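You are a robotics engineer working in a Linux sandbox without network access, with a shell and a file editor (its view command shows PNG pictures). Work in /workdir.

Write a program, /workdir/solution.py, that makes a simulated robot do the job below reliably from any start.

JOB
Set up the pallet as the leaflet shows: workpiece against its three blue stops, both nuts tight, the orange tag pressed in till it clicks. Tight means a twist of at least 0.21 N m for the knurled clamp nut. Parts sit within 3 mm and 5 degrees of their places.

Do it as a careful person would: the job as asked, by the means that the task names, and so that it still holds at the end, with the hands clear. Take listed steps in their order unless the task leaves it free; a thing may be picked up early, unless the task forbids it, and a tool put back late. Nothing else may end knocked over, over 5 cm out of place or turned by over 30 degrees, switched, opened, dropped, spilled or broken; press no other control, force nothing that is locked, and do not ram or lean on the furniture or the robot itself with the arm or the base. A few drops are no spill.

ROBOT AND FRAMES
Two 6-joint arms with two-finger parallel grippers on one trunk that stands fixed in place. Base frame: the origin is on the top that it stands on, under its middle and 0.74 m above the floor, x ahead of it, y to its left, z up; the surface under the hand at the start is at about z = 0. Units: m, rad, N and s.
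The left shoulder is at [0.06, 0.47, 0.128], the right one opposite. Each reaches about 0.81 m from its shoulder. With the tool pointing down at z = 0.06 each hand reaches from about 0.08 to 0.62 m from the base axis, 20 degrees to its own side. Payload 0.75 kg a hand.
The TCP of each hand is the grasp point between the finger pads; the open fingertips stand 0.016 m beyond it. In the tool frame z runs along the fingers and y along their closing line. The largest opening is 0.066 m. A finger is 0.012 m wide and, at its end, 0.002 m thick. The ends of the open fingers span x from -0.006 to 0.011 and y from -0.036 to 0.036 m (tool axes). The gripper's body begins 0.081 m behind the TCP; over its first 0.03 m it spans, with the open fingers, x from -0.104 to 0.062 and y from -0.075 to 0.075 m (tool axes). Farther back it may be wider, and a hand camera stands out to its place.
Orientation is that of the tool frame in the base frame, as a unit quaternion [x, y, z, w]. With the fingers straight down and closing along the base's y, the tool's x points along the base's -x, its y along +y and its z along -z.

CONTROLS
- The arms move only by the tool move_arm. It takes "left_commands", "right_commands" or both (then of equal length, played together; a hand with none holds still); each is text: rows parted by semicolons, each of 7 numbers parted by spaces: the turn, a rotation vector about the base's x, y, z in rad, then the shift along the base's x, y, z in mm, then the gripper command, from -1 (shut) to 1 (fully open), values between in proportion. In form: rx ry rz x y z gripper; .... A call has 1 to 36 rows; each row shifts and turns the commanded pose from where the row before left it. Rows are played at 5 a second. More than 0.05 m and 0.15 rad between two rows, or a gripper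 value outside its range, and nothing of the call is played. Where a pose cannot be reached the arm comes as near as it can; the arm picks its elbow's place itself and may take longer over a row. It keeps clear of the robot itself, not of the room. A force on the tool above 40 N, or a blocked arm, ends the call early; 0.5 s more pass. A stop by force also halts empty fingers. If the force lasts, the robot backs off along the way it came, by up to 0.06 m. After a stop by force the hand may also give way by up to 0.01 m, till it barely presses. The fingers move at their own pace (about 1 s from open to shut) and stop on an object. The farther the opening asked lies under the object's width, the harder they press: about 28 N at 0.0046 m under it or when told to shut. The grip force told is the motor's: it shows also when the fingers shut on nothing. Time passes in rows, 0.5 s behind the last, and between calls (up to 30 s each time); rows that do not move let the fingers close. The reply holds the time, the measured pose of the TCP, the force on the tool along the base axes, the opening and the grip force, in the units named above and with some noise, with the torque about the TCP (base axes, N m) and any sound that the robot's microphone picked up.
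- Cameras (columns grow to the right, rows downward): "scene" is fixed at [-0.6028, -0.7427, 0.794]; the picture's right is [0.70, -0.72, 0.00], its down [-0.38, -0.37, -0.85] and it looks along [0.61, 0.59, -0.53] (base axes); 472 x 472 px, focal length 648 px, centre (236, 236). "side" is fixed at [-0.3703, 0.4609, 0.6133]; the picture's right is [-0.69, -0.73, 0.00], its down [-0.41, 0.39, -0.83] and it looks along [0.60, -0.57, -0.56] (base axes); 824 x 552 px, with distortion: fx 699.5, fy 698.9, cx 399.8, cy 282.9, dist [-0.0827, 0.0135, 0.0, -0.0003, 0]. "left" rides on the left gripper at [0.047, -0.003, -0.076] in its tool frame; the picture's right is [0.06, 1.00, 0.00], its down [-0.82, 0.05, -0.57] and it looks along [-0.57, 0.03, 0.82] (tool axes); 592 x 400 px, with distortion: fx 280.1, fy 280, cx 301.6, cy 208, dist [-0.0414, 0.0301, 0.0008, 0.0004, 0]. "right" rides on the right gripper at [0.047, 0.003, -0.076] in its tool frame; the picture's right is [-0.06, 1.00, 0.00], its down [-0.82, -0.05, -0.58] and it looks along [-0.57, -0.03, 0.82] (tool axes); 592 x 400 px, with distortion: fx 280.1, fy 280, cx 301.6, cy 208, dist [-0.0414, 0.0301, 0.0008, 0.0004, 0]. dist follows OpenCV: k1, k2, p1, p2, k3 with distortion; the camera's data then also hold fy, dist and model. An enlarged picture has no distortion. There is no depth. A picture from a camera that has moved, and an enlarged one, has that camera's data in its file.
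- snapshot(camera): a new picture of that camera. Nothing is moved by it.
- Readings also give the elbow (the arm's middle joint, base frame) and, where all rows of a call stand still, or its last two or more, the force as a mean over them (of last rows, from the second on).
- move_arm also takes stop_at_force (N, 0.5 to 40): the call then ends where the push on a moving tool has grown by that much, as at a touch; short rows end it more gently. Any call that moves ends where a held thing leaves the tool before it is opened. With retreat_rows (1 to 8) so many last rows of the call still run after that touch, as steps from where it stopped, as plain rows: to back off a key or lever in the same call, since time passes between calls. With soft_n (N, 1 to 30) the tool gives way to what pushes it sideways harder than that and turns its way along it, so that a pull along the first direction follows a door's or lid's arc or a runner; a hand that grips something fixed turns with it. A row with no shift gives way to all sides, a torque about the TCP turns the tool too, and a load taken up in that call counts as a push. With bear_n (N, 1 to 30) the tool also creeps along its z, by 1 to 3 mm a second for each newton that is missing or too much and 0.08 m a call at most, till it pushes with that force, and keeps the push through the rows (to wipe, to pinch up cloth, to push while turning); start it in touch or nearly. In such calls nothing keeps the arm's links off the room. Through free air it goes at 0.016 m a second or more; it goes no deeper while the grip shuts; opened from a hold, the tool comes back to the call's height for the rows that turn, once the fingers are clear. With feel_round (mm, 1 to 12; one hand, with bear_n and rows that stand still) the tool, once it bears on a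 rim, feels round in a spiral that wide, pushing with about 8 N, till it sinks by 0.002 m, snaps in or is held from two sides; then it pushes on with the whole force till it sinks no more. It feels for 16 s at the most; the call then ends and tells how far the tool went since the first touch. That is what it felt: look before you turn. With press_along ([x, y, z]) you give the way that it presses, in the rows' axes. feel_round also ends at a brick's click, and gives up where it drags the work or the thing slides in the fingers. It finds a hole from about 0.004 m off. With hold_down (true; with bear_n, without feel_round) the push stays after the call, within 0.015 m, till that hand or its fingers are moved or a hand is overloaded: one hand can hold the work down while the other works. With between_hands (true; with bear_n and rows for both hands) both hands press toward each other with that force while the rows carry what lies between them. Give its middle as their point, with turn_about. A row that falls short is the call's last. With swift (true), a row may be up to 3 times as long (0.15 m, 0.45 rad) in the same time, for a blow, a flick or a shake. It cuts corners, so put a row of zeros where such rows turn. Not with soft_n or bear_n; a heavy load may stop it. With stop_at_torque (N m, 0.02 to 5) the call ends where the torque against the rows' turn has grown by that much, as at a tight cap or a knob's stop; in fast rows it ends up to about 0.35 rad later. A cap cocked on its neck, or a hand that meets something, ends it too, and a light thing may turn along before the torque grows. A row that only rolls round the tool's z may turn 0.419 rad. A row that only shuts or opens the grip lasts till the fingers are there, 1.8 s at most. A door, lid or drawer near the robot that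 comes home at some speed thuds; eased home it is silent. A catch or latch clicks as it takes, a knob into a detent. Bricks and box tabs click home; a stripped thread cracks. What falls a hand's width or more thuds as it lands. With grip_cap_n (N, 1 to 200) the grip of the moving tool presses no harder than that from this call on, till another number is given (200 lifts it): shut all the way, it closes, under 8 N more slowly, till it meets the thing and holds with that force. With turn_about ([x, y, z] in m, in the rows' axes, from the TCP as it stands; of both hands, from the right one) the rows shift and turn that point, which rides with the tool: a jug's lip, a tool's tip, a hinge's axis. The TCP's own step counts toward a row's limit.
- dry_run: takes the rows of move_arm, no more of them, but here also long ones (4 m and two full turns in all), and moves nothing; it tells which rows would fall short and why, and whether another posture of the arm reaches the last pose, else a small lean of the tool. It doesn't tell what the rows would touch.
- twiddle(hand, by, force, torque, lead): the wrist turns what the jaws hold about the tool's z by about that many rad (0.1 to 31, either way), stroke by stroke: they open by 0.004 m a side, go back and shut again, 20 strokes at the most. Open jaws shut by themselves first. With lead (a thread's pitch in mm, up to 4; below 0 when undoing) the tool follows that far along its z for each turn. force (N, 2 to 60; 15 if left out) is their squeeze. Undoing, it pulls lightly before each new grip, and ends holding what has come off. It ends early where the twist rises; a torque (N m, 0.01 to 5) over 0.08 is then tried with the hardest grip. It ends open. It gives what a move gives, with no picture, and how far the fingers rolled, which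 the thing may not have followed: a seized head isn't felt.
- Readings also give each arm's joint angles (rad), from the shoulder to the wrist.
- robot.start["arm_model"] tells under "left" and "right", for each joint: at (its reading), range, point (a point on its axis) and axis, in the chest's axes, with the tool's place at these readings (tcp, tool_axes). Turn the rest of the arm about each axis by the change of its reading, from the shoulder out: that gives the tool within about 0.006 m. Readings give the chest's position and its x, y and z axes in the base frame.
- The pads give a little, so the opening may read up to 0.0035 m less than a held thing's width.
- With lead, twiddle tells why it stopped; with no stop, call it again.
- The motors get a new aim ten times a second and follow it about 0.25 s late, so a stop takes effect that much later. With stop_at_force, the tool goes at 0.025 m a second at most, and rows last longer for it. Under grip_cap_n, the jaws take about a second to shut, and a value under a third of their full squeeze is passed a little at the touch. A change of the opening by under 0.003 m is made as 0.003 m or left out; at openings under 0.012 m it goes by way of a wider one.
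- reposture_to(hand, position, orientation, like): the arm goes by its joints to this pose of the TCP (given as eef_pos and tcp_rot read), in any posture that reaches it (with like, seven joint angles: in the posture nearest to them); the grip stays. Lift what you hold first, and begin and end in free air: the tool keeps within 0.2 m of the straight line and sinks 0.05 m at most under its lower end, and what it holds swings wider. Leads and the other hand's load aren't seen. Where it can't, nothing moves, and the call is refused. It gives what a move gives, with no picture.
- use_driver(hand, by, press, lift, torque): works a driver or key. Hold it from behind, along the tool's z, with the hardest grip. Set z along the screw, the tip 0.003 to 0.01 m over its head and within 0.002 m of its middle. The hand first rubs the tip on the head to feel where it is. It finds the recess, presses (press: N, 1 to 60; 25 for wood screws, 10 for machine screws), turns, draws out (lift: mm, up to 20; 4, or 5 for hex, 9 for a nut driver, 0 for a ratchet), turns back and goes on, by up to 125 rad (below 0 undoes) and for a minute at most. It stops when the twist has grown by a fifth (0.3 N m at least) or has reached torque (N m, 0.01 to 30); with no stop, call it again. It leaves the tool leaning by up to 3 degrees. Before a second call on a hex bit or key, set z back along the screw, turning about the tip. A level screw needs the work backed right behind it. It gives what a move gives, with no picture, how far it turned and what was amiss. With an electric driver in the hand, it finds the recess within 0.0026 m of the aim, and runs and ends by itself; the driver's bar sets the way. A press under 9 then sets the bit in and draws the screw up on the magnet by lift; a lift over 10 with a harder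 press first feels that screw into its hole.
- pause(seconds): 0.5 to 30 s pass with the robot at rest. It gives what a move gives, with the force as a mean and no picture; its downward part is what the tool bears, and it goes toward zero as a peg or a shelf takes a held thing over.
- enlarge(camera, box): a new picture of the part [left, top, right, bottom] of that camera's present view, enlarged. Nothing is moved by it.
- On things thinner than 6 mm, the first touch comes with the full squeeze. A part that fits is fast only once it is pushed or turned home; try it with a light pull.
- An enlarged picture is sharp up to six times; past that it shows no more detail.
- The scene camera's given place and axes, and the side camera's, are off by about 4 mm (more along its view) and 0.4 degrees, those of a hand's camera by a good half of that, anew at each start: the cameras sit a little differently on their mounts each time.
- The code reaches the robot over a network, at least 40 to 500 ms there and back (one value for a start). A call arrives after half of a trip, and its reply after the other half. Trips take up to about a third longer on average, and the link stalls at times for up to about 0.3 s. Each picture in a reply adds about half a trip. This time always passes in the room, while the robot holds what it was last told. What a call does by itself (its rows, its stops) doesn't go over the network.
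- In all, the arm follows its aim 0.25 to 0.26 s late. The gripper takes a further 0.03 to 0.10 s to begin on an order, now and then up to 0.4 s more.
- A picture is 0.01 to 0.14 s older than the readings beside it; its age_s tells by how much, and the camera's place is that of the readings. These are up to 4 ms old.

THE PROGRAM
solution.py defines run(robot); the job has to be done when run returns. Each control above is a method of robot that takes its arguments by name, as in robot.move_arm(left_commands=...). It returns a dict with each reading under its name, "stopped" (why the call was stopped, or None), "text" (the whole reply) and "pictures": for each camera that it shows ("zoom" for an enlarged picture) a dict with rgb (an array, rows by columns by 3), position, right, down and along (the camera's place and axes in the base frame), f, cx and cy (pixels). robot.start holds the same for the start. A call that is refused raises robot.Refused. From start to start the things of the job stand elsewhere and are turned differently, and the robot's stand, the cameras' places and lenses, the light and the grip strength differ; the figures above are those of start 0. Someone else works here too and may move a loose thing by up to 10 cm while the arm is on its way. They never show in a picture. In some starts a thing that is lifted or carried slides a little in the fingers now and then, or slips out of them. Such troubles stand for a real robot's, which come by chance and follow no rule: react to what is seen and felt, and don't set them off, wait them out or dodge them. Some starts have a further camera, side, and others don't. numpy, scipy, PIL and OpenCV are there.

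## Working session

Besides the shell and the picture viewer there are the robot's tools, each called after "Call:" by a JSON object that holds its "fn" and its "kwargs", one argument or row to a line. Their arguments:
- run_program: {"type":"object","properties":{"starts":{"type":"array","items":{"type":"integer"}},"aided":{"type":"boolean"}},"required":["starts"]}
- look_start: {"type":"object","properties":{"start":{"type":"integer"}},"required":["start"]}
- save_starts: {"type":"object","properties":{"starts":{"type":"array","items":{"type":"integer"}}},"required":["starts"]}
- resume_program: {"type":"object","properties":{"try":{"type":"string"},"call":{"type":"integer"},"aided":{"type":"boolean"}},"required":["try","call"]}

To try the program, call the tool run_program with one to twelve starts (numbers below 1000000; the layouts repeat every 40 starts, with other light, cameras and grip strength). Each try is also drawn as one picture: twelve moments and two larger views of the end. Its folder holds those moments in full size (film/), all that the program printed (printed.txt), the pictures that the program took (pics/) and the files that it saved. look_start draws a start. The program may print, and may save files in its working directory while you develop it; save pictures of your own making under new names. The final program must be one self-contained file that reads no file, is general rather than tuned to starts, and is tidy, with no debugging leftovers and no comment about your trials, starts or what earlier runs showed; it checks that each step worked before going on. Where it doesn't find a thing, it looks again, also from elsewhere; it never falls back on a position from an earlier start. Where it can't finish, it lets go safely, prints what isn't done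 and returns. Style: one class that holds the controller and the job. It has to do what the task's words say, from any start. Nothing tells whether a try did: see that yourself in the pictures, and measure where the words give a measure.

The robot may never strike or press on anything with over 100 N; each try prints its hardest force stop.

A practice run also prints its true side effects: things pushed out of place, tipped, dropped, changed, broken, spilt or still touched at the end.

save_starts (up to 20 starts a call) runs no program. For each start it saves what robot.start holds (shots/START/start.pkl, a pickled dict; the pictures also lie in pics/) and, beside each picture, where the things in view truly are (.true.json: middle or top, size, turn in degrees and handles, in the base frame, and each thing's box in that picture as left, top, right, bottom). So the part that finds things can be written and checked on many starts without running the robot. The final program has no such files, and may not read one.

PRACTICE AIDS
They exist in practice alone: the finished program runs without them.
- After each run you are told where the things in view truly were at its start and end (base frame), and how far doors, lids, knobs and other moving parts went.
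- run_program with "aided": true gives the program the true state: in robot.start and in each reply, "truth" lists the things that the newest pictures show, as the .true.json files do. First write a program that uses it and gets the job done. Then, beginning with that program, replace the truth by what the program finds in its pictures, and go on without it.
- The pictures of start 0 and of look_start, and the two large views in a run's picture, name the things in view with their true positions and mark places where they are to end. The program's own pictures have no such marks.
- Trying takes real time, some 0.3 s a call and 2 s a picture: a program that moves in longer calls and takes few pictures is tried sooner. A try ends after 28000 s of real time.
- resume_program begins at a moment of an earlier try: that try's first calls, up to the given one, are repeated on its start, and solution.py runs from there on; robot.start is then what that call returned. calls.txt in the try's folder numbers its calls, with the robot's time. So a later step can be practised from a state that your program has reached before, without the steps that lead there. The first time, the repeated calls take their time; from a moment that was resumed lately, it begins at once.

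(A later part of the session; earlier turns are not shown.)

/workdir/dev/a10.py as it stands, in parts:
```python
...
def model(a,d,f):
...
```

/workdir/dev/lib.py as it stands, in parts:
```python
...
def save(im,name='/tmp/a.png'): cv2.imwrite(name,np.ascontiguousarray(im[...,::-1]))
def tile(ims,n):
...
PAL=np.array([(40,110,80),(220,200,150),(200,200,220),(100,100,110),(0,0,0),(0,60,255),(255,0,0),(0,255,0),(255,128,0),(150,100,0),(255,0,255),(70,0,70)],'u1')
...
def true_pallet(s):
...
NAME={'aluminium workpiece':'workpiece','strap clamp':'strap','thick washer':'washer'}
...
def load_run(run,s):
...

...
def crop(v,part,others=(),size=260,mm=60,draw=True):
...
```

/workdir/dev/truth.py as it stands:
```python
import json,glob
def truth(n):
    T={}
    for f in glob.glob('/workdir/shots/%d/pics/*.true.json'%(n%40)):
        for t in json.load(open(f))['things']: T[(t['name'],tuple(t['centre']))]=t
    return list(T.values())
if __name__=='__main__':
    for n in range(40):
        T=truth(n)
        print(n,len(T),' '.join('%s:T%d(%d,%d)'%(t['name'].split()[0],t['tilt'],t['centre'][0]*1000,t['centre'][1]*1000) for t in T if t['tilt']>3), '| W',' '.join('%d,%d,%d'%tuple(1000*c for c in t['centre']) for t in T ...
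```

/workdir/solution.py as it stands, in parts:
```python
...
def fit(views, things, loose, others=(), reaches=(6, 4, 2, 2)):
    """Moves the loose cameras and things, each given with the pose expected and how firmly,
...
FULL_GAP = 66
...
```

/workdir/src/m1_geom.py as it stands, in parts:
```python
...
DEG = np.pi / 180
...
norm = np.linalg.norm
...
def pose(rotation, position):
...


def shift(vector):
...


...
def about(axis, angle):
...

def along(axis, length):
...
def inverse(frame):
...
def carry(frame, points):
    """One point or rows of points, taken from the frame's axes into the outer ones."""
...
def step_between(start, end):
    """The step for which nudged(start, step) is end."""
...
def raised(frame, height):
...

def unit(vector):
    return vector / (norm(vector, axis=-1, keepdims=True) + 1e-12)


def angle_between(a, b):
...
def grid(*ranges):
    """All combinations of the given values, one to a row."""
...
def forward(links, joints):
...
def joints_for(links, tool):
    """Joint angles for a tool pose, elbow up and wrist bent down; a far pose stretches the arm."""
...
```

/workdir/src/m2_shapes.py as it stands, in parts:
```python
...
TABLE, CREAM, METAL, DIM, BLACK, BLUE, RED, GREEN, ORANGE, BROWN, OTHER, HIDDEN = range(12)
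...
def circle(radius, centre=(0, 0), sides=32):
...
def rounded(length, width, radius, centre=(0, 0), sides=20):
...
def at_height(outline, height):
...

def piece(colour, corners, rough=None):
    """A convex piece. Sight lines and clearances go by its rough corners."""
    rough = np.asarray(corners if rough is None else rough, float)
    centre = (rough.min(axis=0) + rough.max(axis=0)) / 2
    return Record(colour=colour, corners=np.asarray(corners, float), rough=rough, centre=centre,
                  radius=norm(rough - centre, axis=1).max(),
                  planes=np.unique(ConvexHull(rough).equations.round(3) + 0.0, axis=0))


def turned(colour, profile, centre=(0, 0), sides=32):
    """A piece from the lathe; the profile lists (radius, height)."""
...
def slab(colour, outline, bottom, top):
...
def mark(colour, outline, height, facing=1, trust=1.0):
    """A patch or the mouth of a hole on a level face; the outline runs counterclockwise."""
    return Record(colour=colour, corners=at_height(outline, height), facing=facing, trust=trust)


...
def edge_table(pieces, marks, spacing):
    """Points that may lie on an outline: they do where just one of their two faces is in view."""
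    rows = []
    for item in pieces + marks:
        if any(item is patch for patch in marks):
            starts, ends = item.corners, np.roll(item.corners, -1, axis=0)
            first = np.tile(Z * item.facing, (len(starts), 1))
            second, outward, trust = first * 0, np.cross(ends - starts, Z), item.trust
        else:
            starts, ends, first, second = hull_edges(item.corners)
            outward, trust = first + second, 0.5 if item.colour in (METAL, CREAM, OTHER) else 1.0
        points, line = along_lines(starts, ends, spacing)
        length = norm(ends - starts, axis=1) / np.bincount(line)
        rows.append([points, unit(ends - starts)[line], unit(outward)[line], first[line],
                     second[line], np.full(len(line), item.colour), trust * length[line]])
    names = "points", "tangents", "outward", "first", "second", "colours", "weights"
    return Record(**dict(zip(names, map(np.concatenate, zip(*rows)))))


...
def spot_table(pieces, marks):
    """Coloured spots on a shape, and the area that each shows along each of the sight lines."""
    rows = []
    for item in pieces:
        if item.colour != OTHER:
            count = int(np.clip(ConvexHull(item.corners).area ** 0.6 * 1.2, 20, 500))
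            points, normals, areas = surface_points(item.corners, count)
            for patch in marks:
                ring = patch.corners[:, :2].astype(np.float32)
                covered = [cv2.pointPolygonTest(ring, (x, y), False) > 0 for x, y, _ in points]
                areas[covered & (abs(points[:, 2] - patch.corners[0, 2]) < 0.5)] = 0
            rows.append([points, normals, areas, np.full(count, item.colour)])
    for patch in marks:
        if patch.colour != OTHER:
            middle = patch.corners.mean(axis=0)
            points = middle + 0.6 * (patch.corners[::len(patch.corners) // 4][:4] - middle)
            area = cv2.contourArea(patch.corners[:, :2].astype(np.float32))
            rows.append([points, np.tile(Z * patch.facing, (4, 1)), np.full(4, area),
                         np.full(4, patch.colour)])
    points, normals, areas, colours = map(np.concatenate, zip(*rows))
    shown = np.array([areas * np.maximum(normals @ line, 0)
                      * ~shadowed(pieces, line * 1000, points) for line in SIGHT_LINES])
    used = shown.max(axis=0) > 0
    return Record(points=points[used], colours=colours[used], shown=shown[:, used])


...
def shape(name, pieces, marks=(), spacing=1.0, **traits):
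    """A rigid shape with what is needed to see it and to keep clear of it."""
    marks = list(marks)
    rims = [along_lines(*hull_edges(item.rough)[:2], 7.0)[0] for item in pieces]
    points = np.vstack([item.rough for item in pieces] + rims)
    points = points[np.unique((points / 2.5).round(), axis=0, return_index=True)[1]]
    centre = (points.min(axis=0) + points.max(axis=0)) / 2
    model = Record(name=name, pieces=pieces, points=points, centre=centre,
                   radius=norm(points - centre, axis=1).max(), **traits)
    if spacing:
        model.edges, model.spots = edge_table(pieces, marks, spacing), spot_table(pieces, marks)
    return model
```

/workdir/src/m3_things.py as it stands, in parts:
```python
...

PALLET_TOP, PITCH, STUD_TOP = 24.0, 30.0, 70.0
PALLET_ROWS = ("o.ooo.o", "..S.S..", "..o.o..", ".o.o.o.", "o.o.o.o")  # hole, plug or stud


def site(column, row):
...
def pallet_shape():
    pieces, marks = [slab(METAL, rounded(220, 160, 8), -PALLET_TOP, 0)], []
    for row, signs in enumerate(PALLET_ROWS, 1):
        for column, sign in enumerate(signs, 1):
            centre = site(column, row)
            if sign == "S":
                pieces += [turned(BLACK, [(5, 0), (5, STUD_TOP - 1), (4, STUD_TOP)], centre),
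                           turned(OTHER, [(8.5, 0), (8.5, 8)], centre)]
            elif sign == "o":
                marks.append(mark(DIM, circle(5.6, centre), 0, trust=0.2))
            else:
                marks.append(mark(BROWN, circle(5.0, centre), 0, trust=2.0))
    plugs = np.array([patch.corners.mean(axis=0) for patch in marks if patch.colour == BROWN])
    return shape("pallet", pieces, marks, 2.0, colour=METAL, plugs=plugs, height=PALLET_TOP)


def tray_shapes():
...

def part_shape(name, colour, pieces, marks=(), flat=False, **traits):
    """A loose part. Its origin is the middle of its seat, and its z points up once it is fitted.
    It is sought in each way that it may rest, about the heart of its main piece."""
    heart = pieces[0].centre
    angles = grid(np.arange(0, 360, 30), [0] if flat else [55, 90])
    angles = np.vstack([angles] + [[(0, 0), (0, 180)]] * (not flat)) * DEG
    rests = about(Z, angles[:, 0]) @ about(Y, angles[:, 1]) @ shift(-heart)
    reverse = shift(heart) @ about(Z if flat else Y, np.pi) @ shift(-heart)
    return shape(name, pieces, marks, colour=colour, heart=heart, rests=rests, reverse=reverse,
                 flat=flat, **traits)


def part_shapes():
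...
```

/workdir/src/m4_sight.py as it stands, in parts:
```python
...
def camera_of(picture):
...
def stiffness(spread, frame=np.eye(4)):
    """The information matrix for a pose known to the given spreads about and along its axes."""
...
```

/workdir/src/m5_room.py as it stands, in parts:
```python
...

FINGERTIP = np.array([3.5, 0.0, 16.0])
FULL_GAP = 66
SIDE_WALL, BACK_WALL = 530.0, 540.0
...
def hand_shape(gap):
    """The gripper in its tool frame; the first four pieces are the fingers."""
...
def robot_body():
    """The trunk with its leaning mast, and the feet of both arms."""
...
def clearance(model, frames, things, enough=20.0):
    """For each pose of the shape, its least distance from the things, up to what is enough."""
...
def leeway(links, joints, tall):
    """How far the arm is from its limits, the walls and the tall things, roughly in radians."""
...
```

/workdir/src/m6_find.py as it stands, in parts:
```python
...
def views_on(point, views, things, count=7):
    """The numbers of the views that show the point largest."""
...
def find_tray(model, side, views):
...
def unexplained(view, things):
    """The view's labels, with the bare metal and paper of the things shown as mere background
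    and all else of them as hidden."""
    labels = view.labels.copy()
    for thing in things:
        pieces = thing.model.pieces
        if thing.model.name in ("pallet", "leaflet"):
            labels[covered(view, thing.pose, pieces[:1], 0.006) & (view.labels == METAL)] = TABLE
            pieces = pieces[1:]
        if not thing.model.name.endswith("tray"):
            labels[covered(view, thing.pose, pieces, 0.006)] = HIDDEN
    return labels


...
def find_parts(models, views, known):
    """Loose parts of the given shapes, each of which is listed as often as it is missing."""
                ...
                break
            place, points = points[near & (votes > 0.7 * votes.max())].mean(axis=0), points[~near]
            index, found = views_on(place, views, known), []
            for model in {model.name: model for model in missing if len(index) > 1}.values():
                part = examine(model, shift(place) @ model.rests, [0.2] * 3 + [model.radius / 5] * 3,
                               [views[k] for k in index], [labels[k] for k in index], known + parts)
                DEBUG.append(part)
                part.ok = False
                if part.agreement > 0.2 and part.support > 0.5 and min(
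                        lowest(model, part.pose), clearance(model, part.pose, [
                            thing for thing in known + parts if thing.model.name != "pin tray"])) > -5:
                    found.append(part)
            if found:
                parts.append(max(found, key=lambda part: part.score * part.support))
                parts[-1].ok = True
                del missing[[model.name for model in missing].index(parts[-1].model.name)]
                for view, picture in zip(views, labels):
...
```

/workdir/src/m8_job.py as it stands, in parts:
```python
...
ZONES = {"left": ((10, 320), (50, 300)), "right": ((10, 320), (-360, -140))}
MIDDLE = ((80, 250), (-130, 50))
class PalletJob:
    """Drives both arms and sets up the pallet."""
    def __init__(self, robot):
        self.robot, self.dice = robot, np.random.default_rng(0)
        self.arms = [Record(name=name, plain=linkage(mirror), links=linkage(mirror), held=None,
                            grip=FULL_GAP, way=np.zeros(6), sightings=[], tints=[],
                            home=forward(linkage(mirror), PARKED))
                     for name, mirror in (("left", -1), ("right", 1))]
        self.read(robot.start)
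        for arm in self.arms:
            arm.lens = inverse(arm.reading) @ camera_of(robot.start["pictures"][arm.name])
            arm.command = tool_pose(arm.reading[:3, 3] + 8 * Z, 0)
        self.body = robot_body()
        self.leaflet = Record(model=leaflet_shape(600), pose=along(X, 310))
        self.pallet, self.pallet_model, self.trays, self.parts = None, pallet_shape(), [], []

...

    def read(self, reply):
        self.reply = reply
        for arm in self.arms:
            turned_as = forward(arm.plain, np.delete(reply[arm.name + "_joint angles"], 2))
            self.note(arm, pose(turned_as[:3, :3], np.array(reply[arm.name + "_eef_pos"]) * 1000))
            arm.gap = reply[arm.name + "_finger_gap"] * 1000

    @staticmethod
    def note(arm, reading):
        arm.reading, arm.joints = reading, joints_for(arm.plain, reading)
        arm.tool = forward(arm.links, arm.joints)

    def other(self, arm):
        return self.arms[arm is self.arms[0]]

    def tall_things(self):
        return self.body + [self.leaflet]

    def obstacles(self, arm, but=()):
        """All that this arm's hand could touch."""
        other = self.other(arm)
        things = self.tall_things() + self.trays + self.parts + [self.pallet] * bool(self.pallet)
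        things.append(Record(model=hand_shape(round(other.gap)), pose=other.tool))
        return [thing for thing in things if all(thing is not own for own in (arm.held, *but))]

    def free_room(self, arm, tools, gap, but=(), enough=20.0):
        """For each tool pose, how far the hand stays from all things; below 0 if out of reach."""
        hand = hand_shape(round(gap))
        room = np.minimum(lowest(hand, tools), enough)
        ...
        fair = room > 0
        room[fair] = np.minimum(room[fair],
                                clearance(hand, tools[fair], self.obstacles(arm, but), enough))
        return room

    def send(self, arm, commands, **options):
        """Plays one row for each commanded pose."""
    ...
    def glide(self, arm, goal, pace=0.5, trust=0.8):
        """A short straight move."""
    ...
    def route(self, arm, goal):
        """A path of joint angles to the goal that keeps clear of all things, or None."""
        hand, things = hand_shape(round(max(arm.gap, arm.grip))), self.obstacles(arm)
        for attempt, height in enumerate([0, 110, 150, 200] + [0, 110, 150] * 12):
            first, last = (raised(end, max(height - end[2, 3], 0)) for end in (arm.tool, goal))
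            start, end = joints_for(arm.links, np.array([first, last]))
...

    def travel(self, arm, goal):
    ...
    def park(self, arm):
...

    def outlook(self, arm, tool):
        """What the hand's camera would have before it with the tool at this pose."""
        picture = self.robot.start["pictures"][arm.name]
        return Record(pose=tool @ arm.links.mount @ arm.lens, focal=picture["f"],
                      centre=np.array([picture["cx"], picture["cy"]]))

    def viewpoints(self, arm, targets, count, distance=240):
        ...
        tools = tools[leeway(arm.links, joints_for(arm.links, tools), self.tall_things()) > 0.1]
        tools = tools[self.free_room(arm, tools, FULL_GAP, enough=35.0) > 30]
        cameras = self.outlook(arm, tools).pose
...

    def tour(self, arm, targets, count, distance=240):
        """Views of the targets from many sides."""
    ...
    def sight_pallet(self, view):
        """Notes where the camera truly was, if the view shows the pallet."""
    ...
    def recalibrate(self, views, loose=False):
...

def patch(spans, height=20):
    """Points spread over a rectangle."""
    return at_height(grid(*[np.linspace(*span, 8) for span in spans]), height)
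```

```bash
cd /workdir; cat > dev/d2.py <<'E'
exec(open('/workdir/dev/lib.py').read())
S=part_shapes(); ims=[]
def show(s,name,pos=None,tname=None,k=0,n=3):
    L=load_run('014',s); V=L['views']; W=true_pallet(s)@inverse(L['pallet']); F=pickle.load(open('/tmp/found_%d.pkl'%s,'rb'))
    if pos is None:
        t=[t for t in truth(s) if NAME.get(t['name'],t['name'])==name and (tname is None or abs(t['tilt']-tname)<2)][k]; print(s,t['name'],t['centre'],t['tilt'],t['yaw'])
        pos=carry(inverse(W),np.array(t['centre'])*1000)
    else: pos=carry(inverse(W),np.array(pos,float))
    c=[(norm(carry(p,S[name].centre)-pos),i) for i,(nm,p) in enumerate(F) if nm==name]
    ok=c and min(c)[0]<15
    part=Record(model=S[name],pose=F[min(c)[1]][1] if ok else shift(pos-S[name].centre))
    for i in views_on(pos,V,[])[:n]:
        v=V[i]; ims.append(crop(v,part,size=190,mm=70,draw=ok))
    v2=Record(**{**vars(v),'rgb':PAL[v.labels].astype('f4')/1.4}); ims.append(crop(v2,part,size=190,mm=70,draw=False))
show(2,'datum ball'); show(18,'nut',(195,-169,13)); show(5,'strap',k=0); show(5,'strap',k=1); show(3,'stop pin',tname=47); show(18,'rest pad',tname=67)
save(tile(ims,8))
E
rm -f /tmp/a.png; python3 dev/d2.py
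```

```text
2 datum ball [0.152, 0.221, 0.031] 0 -90.0
5 strap clamp [0.091, -0.242, 0.019] 0 -92.0
5 strap clamp [0.09, -0.282, 0.019] 0 -92.0
3 stop pin [0.186, 0.089, 0.018] 47 50.0
18 rest pad [0.01, 0.118, 0.009] 67 128.0
```

View /tmp/a.png

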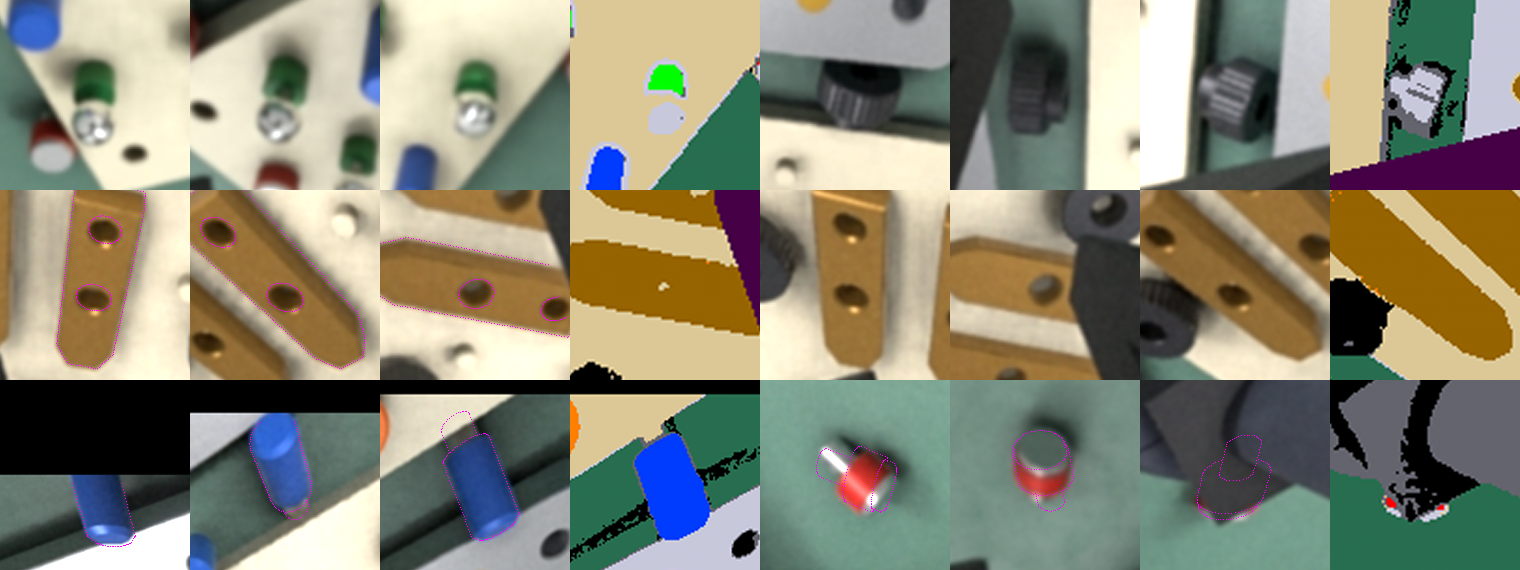

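```bash
cd /workdir; python3 - <<'E'
p='src/m2_shapes.py'; s=open(p).read()
s=s.replace('''    return Record(colour=colour, corners=at_height(outline, height), facing=facing, trust=trust)''','''    corners = at_height(outline, height)
    return Record(colour=colour, corners=corners, rough=corners, facing=facing, trust=trust)''')
s=s.replace('''model = Record(name=name, pieces=pieces, points=points,''','''model = Record(name=name, pieces=pieces, marks=marks, points=points,''')
open(p,'w').write(s)
p='src/m6_find.py'; s=open(p).read()
s=s.replace('''            pieces = pieces[1:]
''','''            pieces = pieces[1:] + [patch for patch in thing.model.marks if patch.colour != TABLE]
''')
s=s.replace('if part.agreement > 0.2 and part.support > 0.5 and min(','if part.agreement > 0 and part.support > 0.4 and part.merit > 0.8 and min(')
open(p,'w').write(s)

p='src/m3_things.py'; s=open(p).read()
a=s.index('def part_shape(')
s=s[:a]+'''def grasp_table(holds, flat):
    """Tool poses in a part's frame. A hold gives a point, the part's width there and how far
    the fingertips reach past the point."""
    spins, leans = grid(np.arange(0, 360, 180 if flat else 15), np.arange(-170, 181, 10)).T * DEG
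    poses = [shift(point) @ about(Z, spins) @ about(Y, np.pi + leans) @ shift(depth * Z - FINGERTIP)
             for point, _, depth in holds]
    return Record(poses=np.concatenate(poses), leans=np.tile(leans, len(holds)),
                  spins=np.tile(spins, len(holds)), numbers=np.arange(len(holds)).repeat(len(leans)),
                  widths=np.repeat([width for _, width, _ in holds], len(leans)))


def part_shape(name, colour, pieces, holds, marks=(), flat=False):
    """A loose part. Its origin is the middle of its seat, and its z points up once it is fitted.
    It is sought in each way that it may rest, about the heart of its main piece."""
    heart = pieces[0].centre
    angles = grid(np.arange(0, 360, 30), [0] if flat else [55, 90])
    angles = np.vstack([angles] + [[(0, 0), (0, 180)]] * (not flat)) * DEG
    rests = about(Z, angles[:, 0]) @ about(Y, angles[:, 1]) @ shift(-heart)
    reverse = shift(heart) @ about(Z if flat else Y, np.pi) @ shift(-heart)
    return shape(name, pieces, marks, colour=colour, heart=heart, rests=rests, reverse=reverse,
                 flat=flat, grasps=grasp_table(holds, flat))


def part_shapes():
    def shank(colour=METAL):
        return turned(colour, [(4, -12), (5, -11), (5, 0)])

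    sphere = [(8 * np.cos(a), 24 + 8 * np.sin(a)) for a in np.linspace(-80, 80, 9) * DEG]
    nose = np.array([(-39, -11), (28, -11), (38, -6), (38, 6), (28, 11), (-39, 11)])
    by_shank = (-7.5 * Z, 10, 4)
    return {model.name: model for model in (
        part_shape("workpiece", METAL,
                   [slab(METAL, rounded(100, 58, 3), 23, 24), slab(OTHER, rounded(100, 58, 3), 0, 23)],
                   [((x, 0, 14), 58, 8) for x in (0, -8, 8)],
                   [mark(OTHER, rounded(40, 29, 5, (-22, 7)), 24),
                    mark(OTHER, circle(12, (26, 7)), 24)], flat=True),
        part_shape("strap", BROWN, [slab(BROWN, nose, 0, 12)],
                   [((x, 0, 7), 22, 4.5) for x in (0, -8, 8, -16, 16, -24, 22)],
                   [mark(OTHER, circle(6.3), 12), mark(OTHER, circle(5.3, (-30, 0)), 12)], flat=True),
        part_shape("stop pin", BLUE, [turned(BLUE, [(8, 0), (8, 30), (6, 32)]), shank()],
                   [(height * Z, 16, depth) for height, depth in ((22, 9), (24, 5), (8, 5))]),
        part_shape("rest pad", RED, [turned(RED, [(10, 0), (10, 10)]),
                                     turned(METAL, [(9, 10), (9, 13), (8, 14)]), shank()],
                   [(7 * Z, 20, 4.5), by_shank]),
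        part_shape("datum ball", GREEN, [turned(GREEN, [(8, 0), (8, 13)]),
                                         turned(OTHER, [(3, 13), (3, 17)]), turned(OTHER, sphere),
                                         shank()], [(8 * Z, 16, 5)]),
        part_shape("tag", ORANGE, [turned(ORANGE, [(10, 0), (10, 13), (9, 14)]), shank(ORANGE)],
                   [(8 * Z, 20, 4.5), by_shank]),
        part_shape("heel post", BLACK, [turned(BLACK, [(9, 0), (9, 38)]),
                                        turned(METAL, [(4, 38), (4, 45), (2, 47)]), shank()],
                   [(height * Z, 18, depth) for height, depth in ((28, 9), (29, 5), (9, 5))]),
        part_shape("nut", BLACK, [turned(BLACK, [(14.5, 4), (14.5, 16)]),
                                  turned(BLACK, [(9, 0), (9, 4)])], [(10 * Z, 29, 6)],
                   [mark(OTHER, circle(5.3), 16)]),
        part_shape("washer", METAL, [turned(METAL, [(12, 0), (12, 5)])], [(3 * Z, 24, 1.5)],
                   [mark(OTHER, circle(5.5), 5)]))}


# The leaflet's steps in their order: the part, and its place in the pallet's frame.
STEPS = [(name, shift([*site(*hole), height]) @ about(Z, spin * DEG))
         for name, holes, height, spin in (
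             ("rest pad", [(4, 4), (3, 3), (5, 3)], 0, 0),
             ("stop pin", [(3, 5), (5, 5), (2, 4)], 0, 0),
             ("datum ball", [(7, 5), (1, 1)], 0, 0),
             ("heel post", [(5, 1), (3, 1)], 0, 0),
             ("workpiece", [(4 - 2 / PITCH, 3 + 23 / PITCH)], 14, 0),
             ("strap", [(5, 2), (3, 2)], 38, 90),
             ("washer", [(5, 2), (3, 2)], 50, 0),
             ("nut", [(5, 2), (3, 2)], 55, 0),
             ("tag", [(7, 1)], 0, 0)) for hole in holes]
'''
s=s.replace('''PALLET_TOP, PITCH, STUD_TOP = 24.0, 30.0, 70.0
''','''PALLET_TOP, PITCH, STUD_TOP = 24.0, 30.0, 70.0
FINGERTIP = np.array([2.0, 0.0, 16.0])
''')
open(p,'w').write(s)
p='src/m5_room.py'; s=open(p).read()
s=s.replace('FINGERTIP = np.array([3.5, 0.0, 16.0])\n','')
open(p,'w').write(s)
E
export OMP_NUM_THREADS=1; python3 dev/d1.py 014 2 3 5 8 > /tmp/o1 & python3 dev/d1.py 014 18 23 29 > /tmp/o2; wait; cat /tmp/o1 /tmp/o2 | cut -c1-420
```

```text
== 2 t 5.0 8.4 missing [] heel  e2.4/178 T90 a0.37 s0.74 | nut (167,-201,21)T0 a0.52 s0.87 | nut (154,-308,21)T0 a0.51 s0.82 | stop  e1.2/179 T90 a0.89 s0.82 | tag (152,129,20)T0 a0.64 s0.86 | 
== 3 t 3.2 6.8 missing [] heel  e2.7/179 T0 a0.41 s0.57 | nut (151,-191,21)T0 a0.54 s0.78 | nut (145,-319,21)T0 a0.65 s0.77 | stop  e0.3/39 T47 a0.86 s0.74 | tag (151,128,20)T0 a0.66 s0.88 | washe e0.4/14 T0 a0.89 s0.65 | 
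== 5 t 3.5 6.6 missing [] datum e3.0/170 T90 a0.47 s0.51 | nut (105,-188,21)T0 a0.35 s0.86 | nut (81,-315,22)T0 a0.41 s0.82 | rest  e0.9/176 T90 a0.66 s0.63 | tag (151,128,20)T0 a0.68 s0.77 | 
== 8 t 4.7 8.7 missing [] nut (171,-204,21)T0 a0.44 s0.83 | nut (159,-311,21)T0 a0.55 s0.82 | tag (156,97,10)T0 a0.73 s0.80 | 
== 18 t 4.8 6.9 missing [] nut (195,-169,13)T102 a0.52 s0.43 | nut (165,-311,21)T0 a0.51 s0.81 | rest  e1.5/25 T67 a0.34 s0.50 | tag (151,128,20)T0 a0.63 s0.92 | 
== 23 t 3.2 6.4 missing [] nut (107,-173,9)T0 a0.42 s0.81 | nut (103,-318,21)T0 a0.47 s0.82 | tag (150,128,20)T0 a0.67 s0.84 | 
== 29 t 3.2 6.9 missing [] nut (162,-230,21)T0 a0.50 s0.88 | nut (190,-312,21)T0 a0.42 s0.78 | tag (177,134,20)T0 a0.62 s0.95 | 
```

```bash
cd /workdir; head -5 runs/014_start2/calls.txt | cut -c1-200; tail -2 runs/014_start2/calls.txt | cut -c1-200; python3 - <<'E'
exec(open('/workdir/dev/lib.py').read())
L=pickle.load(open('runs/014_start2/log.pkl','rb')); print(len(L['calls'])); print(L['calls'][-1][2]['text'])
E
ls runs/014_start2 runs/014_start2/pics | head -20; du -sh runs; df -h /workdir | tail -1
```

```text
1 2.6 s move_arm
2 5.5 s move_arm
3 5.7 s snapshot
4 8.7 s move_arm
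5 8.8 s snapshot
50 85.5 s snapshot
51 93.1 s move_arm
51
clock: 93.1
left_eef_pos: [0.3281, 0.3783, 0.2582]
left_tcp_rot: [0.261, 0.965, 0.0, -0.009]
left_ft_force: [2.3, -0.1, 0.5]
left_ft_torque: [0.01, -0.03, 0.01]
left_finger_gap: 0.066
left_grip_force: 0.0
left_joint angles: [0.328, -0.236, 0.0, 1.724, 0.002, 1.67, -0.201]
left_elbow: [0.049, 0.4739, 0.434]
right_eef_pos: [0.3353, -0.3785, 0.2609]
right_tcp_rot: [-0.257, 0.966, -0.019, 0.013]
right_ft_force: [1.4, 2.0, 1.3]
right_ft_torque: [0.01, -0.01, -0.05]
right_finger_gap: 0.066
right_grip_force: 0.0
right_joint angles: [0.349, -0.239, 0.0, 1.721, -0.04, 1.639, -0.175]
right_elbow: [0.0478, -0.474, 0.434]
right joints allow a turn about the tool's z of: [3.142, -2.793]
the left upper arm leant on something, up to 23 N
chest position: [-0.0, 0.0, 0.1281]
chest axes: [[1.0, 0.0, -0.0002], [0.0, 1.0, -0.0001], [0.0002, 0.0001, 1.0]]
runs/014_start2:
calls.txt
film
film.png
log.pkl
pics
printed.txt
solution.py

runs/014_start2/pics:
000_left.json
000_left.png
000_right.json
000_right.png
000_scene.json
000_scene.png
000_side.json
000_side.png
004_left.json
004_left.png
714M	runs
/dev/vda        252G  2.3G   79G   3% /
```

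```bash
cd /workdir; python3 - <<'E'
p='src/m1_geom.py'; s=open(p).read()
s=s.replace('''def unit(vector):''','''def backed(tool, length):
    return tool @ along(Z, -np.asarray(length))


def unit(vector):''')
s+='''

def patch(spans, height=20):
    """Points spread over a rectangle."""
    return at_height(grid(*[np.linspace(*span, 8) for span in spans]), height)
''' if False else ''
open(p,'w').write(s)

p='src/m2_shapes.py'; s=open(p).read()
s=s.replace('''def piece(colour''','''def patch(spans, height=20):
    """Points spread over a rectangle."""
    return at_height(grid(*[np.linspace(*span, 8) for span in spans]), height)


def piece(colour''',1)
s=s.replace('for patch in marks','for face in marks').replace('item is patch','item is face').replace('patch.corners','face.corners').replace('patch.colour','face.colour').replace('patch.facing','face.facing')
open(p,'w').write(s)
for p in ('src/m3_things.py','src/m6_find.py'):
    s=open(p).read()
    s=s.replace('[patch.corners.mean(axis=0) for patch in marks if patch.colour','[face.corners.mean(axis=0) for face in marks if face.colour').replace('[patch for patch in thing.model.marks if patch.colour','[face for face in thing.model.marks if face.colour')
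    open(p,'w').write(s)

p='src/m3_things.py'; s=open(p).read()
a=s.index('def grasp_table'); b=s.index('def part_shape(')
s=s[:a]+'''def grasp_table(model, holds):
    """Tool poses in a part's frame. A hold gives a point, the part's width there and how far
    the fingertips reach past the point. Grasps of one kind differ only by a spin of the part."""
    spins = about(Z, np.arange(0, 360, 180 if model.flat else 15) * DEG)
    own, rows = Record(model=model, pose=np.eye(4)), []
    for point, width, depth in holds:
        leaning = about(Y, np.arange(0, 360, 10) * DEG) @ shift(depth * Z - FINGERTIP)
        for tool in leaning[clearance(hand_shape(width + 2), shift(point) @ leaning, [own]) > 0.3]:
            rows += [(shift(point) @ spin @ tool, width, len(rows) + k * model.flat)
                     for k, spin in enumerate(spins)]
    return Record(**dict(zip(("poses", "widths", "kinds"), map(np.array, zip(*rows)))))


'''+s[b:]
s=s.replace('''    return shape(name, pieces, marks, colour=colour, heart=heart, rests=rests, reverse=reverse,
                 flat=flat, grasps=grasp_table(holds, flat))''','''    model = shape(name, pieces, marks, colour=colour, heart=heart, rests=rests, reverse=reverse,
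                  flat=flat)
    model.grasps = grasp_table(model, holds)
    return model''')
open(p,'w').write(s)

p='src/m8_job.py'; s=open(p).read()
s=s[:s.index('\n\ndef patch(')]
s=s.replace('''            arm.lens = inverse(arm.reading) @ camera_of(robot.start["pictures"][arm.name])
''','''            picture = robot.start["pictures"][arm.name]
            arm.lens = inverse(arm.reading) @ camera_of(picture)
            arm.focal, arm.centre = picture["f"], np.array([picture["cx"], picture["cy"]])
''')
s=s.replace('''    def outlook(self, arm, tool):
        """What the hand's camera would have before it with the tool at this pose."""
        picture = self.robot.start["pictures"][arm.name]
        return Record(pose=tool @ arm.links.mount @ arm.lens, focal=picture["f"],
                      centre=np.array([picture["cx"], picture["cy"]]))
''','''    @staticmethod
    def outlook(arm, tool):
        """What the hand's camera would have before it with the tool at this pose."""
        return Record(pose=tool @ arm.links.mount @ arm.lens, focal=arm.focal, centre=arm.centre)
''')
s=s.replace('''        self.body = robot_body()
''','''        self.body, self.models = robot_body(), part_shapes()
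''')
s=s.replace('''    def obstacles(self, arm, but=()):
        """All that this arm's hand could touch."""
        other = self.other(arm)
        things = self.tall_things() + self.trays + self.parts + [self.pallet] * bool(self.pallet)
        things.append(Record(model=hand_shape(round(other.gap)), pose=other.tool))
        return [thing for thing in things if all(thing is not own for own in (arm.held, *but))]

    def free_room(self, arm, tools, gap, but=(), enough=20.0):
        """For each tool pose, how far the hand stays from all things; below 0 if out of reach."""
''','''    def things(self, *but):
        things = self.tall_things() + self.trays + self.parts + [self.pallet] * bool(self.pallet)
        return [thing for thing in things if all(thing is not left_out for left_out in but)]

    @staticmethod
    def hand(arm):
        return Record(model=hand_shape(round(arm.gap)), pose=arm.tool)

    def free_room(self, arm, tools, gap, things, enough):
        """For each tool pose, how far the hand stays from the things; below 0 if out of reach."""
''')
s=s.replace('''        room[fair] = np.minimum(room[fair],
                                clearance(hand, tools[fair], self.obstacles(arm, but), enough))
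''','''        room[fair] = np.minimum(room[fair], clearance(hand, tools[fair], things, enough))
''')
s=s.replace('''        hand, things = hand_shape(round(max(arm.gap, arm.grip))), self.obstacles(arm)
''','''        hand = hand_shape(round(max(arm.gap, arm.grip)))
        things = self.things(arm.held) + [self.hand(self.other(arm))]
''')
s=s.replace('self.free_room(arm, tools, FULL_GAP, enough=35.0)','self.free_room(arm, tools, FULL_GAP, self.things(), 35.0)')
s=s.replace('''            arm.gap = reply[arm.name + "_finger_gap"] * 1000

    @staticmethod
    def note(arm, reading):
        arm.reading, arm.joints = reading, joints_for(arm.plain, reading)
        arm.tool = forward(arm.links, arm.joints)
''','''            arm.gap = reply[arm.name + "_finger_gap"] * 1000

    @staticmethod
    def note(arm, reading):
        arm.reading, arm.joints = reading, joints_for(arm.plain, reading)
        arm.tool = forward(arm.links, arm.joints)
        if arm.held:
            arm.held.pose = arm.tool @ arm.hold
''')
open(p,'w').write(s)
E
cat > src/m9_steps.py <<'E'

    def survey(self):
        """Finds the pallet, learns from it how the arms are off, and finds all else."""
        views = []
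        for arm in self.arms:
            views += self.tour(arm, patch(MIDDLE), 5) + self.tour(arm, patch(ZONES[arm.name]), 7)
        for view in views:
            self.sight_pallet(view)
        self.recalibrate(views, loose=True)
        self.trays = [find_tray(model, side, views) for model, side in zip(tray_shapes(), (1, -1))]
        self.parts = find_parts([self.models[name] for name, _ in STEPS], views, self.things())
        self.views = views

    # ------------------------------------------------------------ choosing grasps

    def rate(self, arm, tools, widths, part):
        """What each tool pose costs for its lean and its lack of room; infinite if it can't be."""
        tilt, cost = angle_between(tools[:, :3, 2], -Z), np.full(len(tools), np.inf)
        for width in np.unique(widths):
            index = np.nonzero((widths == width) & (tilt < 52 * DEG)
                               & (abs(tools[:, 2, 1]) < 0.35))[0]
            room = self.free_room(arm, tools[index], min(width + 8, FULL_GAP), self.things(part), 12.0)
            index, room = index[room > 1], room[room > 1]
            ease = leeway(arm.links, joints_for(arm.links, tools[index]), self.tall_things())
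            cost[index] = ((tilt[index] / (25 * DEG)) ** 2 + 5 / room + 0.06 / (ease + 0.02)
                           + 10 * abs(tools[index, 2, 1]))
        return cost

    def placing_costs(self, arm, part, place):
        """For each grasp, what it costs to put the part in its place with it."""
        grasps = part.model.grasps
        least = np.full(len(grasps.kinds), np.inf)
        np.minimum.at(least, grasps.kinds, self.rate(arm, place @ grasps.poses, grasps.widths, part))
        return least[grasps.kinds]

    def choose_grasp(self, part, place):
        grasps, options = part.model.grasps, []
        for arm in self.arms:
            cost = (self.rate(arm, part.pose @ grasps.poses, grasps.widths, part)
                    + self.placing_costs(arm, part, place))
            options.append((cost.min(), arm, cost.argmin()))
        cost, arm, index = min(options, key=lambda option: option[0])
        if np.isinf(cost):
            raise RuntimeError(f"no way to take the {part.model.name}")
        return arm, grasps.poses[index], grasps.widths[index]

    # ------------------------------------------------------------ taking and placing

    def set_grip(self, arm, gap):
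        arm.grip = gap
        self.send(arm, [arm.command])

    def opening(self, arm, tool, width, part):
        """An opening that shares the room round the part between both sides of the fingers."""
        room = self.free_room(arm, tool[None], min(width + 8, FULL_GAP), self.things(part), 12.0)[0]
        return min(width + 8 + np.clip(2 * room - 4, 0, 8), FULL_GAP)

    def refit(self, arm, part, spread):
        """Corrects the part's pose by a close look, and tells how well it fits the picture."""
        view = self.look(arm, carry(part.pose, part.model.points))
        fit([view], [part], [(part, part.pose, spread)], self.things(part), (16, 8, 4, 2, 2))
        return part.support

    def take(self, arm, part, grasp, width):
        self.park(self.other(arm))
        arm.grip = self.opening(arm, part.pose @ grasp, width, part)
        self.travel(arm, backed(part.pose @ grasp, 45))
        tilt = 1e-3 if abs(part.pose[2, 2]) > 0.99 else 0.05
        for back in (20, 0):
            spread = stiffness([tilt, tilt, 0.05 if part.model.flat else 1e-3, 3, 3, 1], part.pose)
            if self.refit(arm, part, spread) < 0.4:
                raise RuntimeError(f"the {part.model.name} is not where it was")
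            self.glide(arm, backed(part.pose @ grasp, back))
        for _ in range(3):
            if norm(step_between(arm.tool, part.pose @ grasp)[3:]) > 1.5:
                self.glide(arm, part.pose @ grasp)
        self.set_grip(arm, 0)
        if not width - 5 < arm.gap < width + 2:
            raise RuntimeError(f"the {part.model.name} is not in the grip")
        arm.held, arm.hold, arm.width = part, inverse(arm.tool) @ part.pose, width
        arm.hold[1, 3] -= carry(inverse(arm.tool) @ part.pose @ grasp, FINGERTIP)[1]
        self.glide(arm, raised(arm.tool, 35), trust=0)
        self.check_hold(arm)

    def check_hold(self, arm):
        part = arm.held
        part.pose = arm.tool @ arm.hold
        spread = stiffness([0.03, 0.1, 0.03, 2, 1.5, 2], arm.tool)
        if not part.model.flat:
            spread += stiffness([9, 9, 1e-3, 99, 99, 99], part.pose)
        if self.refit(arm, part, spread) < 0.4:
            raise RuntimeError(f"the {part.model.name} has slipped")
        arm.hold = inverse(arm.tool) @ part.pose

    def pallet_as_seen(self, arm):
        """The pallet's pose as this arm's camera has it from here."""
        view, seen = self.look(arm), Record(model=self.pallet.model, pose=self.pallet.pose)
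        fit([view], [seen], [(seen, seen.pose, stiffness([0.01] * 3 + [3] * 3))],
            self.things(self.pallet), (8, 4, 2, 2))
        if seen.support < 0.5:
            raise RuntimeError("the pallet is not where it was")
        return seen.pose

    def bring(self, arm, place, heights):
        """Lowers the held part over its place, in the pallet's frame, looking at each height."""
        model = arm.held.model
        places = place @ about(Z, np.arange(0, 360, 360 if model.flat else 10) * DEG)
        tools = self.pallet.pose @ places @ inverse(arm.hold)
        place = places[np.argmin(self.rate(arm, tools, np.full(len(tools), arm.width), arm.held))]
        self.travel(arm, raised(self.pallet.pose @ place @ inverse(arm.hold), heights[0]))
        self.check_hold(arm)
        for height in heights[1:]:
            goal = self.pallet_as_seen(arm) @ place @ inverse(arm.hold)
            print(" off", (arm.held.pose[:3, 3] - (goal @ arm.hold)[:3, 3]).round(1), "tilt",
                  (angle_between(arm.held.pose[:3, 2], Z) / DEG).round(1))
            self.glide(arm, raised(goal, height))
        goal = self.pallet_as_seen(arm) @ place @ inverse(arm.hold)
        print(" off", (arm.held.pose[:3, 3] - (goal @ arm.hold)[:3, 3]).round(1))
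        return goal

    def let_go(self, arm):
        part, arm.held = arm.held, None
        self.set_grip(arm, self.opening(arm, arm.tool, arm.width, part))
        self.glide(arm, backed(arm.tool, 35), trust=0)
E
cat > dev/spy.py <<'E'


import pickle, time, os
class Spy:
    """Development only: logs every call and reply."""
    def __init__(s, robot, base=0):
        s.robot, s.log, s.start, s.Refused, s.base = robot, [], robot.start, robot.Refused, base
    def __getattr__(s, name):
        def call(**kw):
            r = getattr(s.robot, name)(**kw)
            s.log.append((name, kw, {a:b for a,b in r.items() if a!='pictures'}))
            for l in r.get('text','').split('\n'):
                if 'leant' in l or 'sound' in l or 'heard' in l: print('  !!',s.base+len(s.log),l)
            return r
        return call
def slim(v):
    return Record(**{k:(x.name if k=='arm' else np.clip(x,0,255).round().astype('u1') if k=='rgb' else x) for k,x in vars(v).items()})
def checkpoint(job,tag=''):
    n=job.robot.base+len(job.robot.log)
    pickle.dump({k:v for k,v in vars(job).items() if k not in('robot','views','reply')},open('cp%d.pkl'%n,'wb')); print('CP',n,tag,'t=%.0f'%job.robot.log[-1][2].get('clock',-1))
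def restore(robot,run,n):
    job=PalletJob.__new__(PalletJob); vars(job).update(pickle.load(open('/workdir/runs/%s/cp%d.pkl'%(run,n),'rb'))); job.robot=Spy(robot,n); return job
LOOKS=[]
_look=PalletJob.look
def look(self,arm,points=None):
    v=_look(self,arm,points); LOOKS.append((self.robot.base+len(self.robot.log),slim(v),[(t.model.name,t.pose.copy()) for t in self.things()],arm.tool.copy(),arm.gap)); return v
PalletJob.look=look
def dump(job): pickle.dump(dict(looks=LOOKS,calls=job.robot.log,base=job.robot.base),open('log.pkl','wb'))
def extra(r):
    return ' | '.join(l for l in r['text'].split('\n') if not l.startswith(('left_','right_','chest','clock','left joints','right joints')))
np.set_printoptions(precision=2,suppress=True,linewidth=200)
E
cat > dev/t1.py <<'E'
def run(robot):
    job=PalletJob(Spy(robot))
    try:
        job.survey(); checkpoint(job,'survey'); print(sorted(p.model.name for p in job.parts))
        done=[]
        for name,place in STEPS[:4]:
            part=[p for p in job.parts if p.model.name==name and not any(p is d for d in done)][0]
            arm,g,w=job.choose_grasp(part,job.pallet.pose@place)
            job.take(arm,part,g,w); print(name,arm.name,'gap',arm.gap,'hold err',step_between(inverse(g),arm.hold)*[57,57,57,1,1,1],'sup %.2f'%part.support)
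            goal=job.bring(arm,place,(45,26,18,14)); checkpoint(job,'above')
            job.glide(arm,raised(goal,-1),trust=0,pace=.2)
            print(' in',(arm.tool[:3,3]-goal[:3,3]).round(1),job.reply[arm.name+'_ft_force'])
            job.let_go(arm); done.append(part)
            s=job.refit(arm,part,stiffness([.05,.05,1e-3,3,3,3],part.pose)); print(' seated',(inverse(job.pallet_as_seen(arm)@place)@part.pose)[:3,3].round(1),'%.2f'%s); checkpoint(job,'done')
    finally: dump(job)
E
dev/mk.sh dev/spy.py dev/t1.py; python3 - <<'E'
exec(open('/workdir/dev/lib.py').read())
t=time.time(); S=part_shapes(); print(time.time()-t)
for n,m in S.items():
    g=m.grasps; lean=np.round(angle_between(g.poses[:,:3,2],-Z)/DEG); print(n,len(g.poses),[(int(w),int(lean[g.widths==w].min()),int(lean[g.widths==w].max())) for w in np.unique(g.widths)])
E
```

```text
Traceback (most recent call last):
  File "<stdin>", line 1, in <module>
  File "<string>", line 2, in <module>
  File "/workdir/src/m9_steps.py", line 2
    def survey(self):
IndentationError: unexpected indent
```

```bash
cd /workdir; sed -i "s#^for _f in sorted.*#exec(compile(''.join(open(_f).read() for _f in sorted(glob.glob('/workdir/src/m*.py'))),'/workdir/solution.py','exec'))#" dev/lib.py; python3 - <<'E'
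exec(open('/workdir/dev/lib.py').read())
t=time.time(); S=part_shapes(); print(time.time()-t)
for n,m in S.items():
    g=m.grasps; lean=np.round(angle_between(g.poses[:,:3,2],-Z)/DEG); print(n,len(g.poses),[(int(w),int(lean[g.widths==w].min()),int(lean[g.widths==w].max())) for w in np.unique(g.widths)])
E
```

```text
0.36823034286499023
workpiece 216 [(58, 0, 180)]
strap 504 [(22, 0, 180)]
stop pin 2592 [(16, 0, 180)]
rest pad 1152 [(10, 100, 180), (20, 0, 180)]
datum ball 864 [(16, 0, 180)]
tag 1152 [(10, 100, 180), (20, 0, 180)]
heel post 2592 [(18, 0, 180)]
nut 864 [(29, 0, 180)]
washer 864 [(24, 0, 180)]
```

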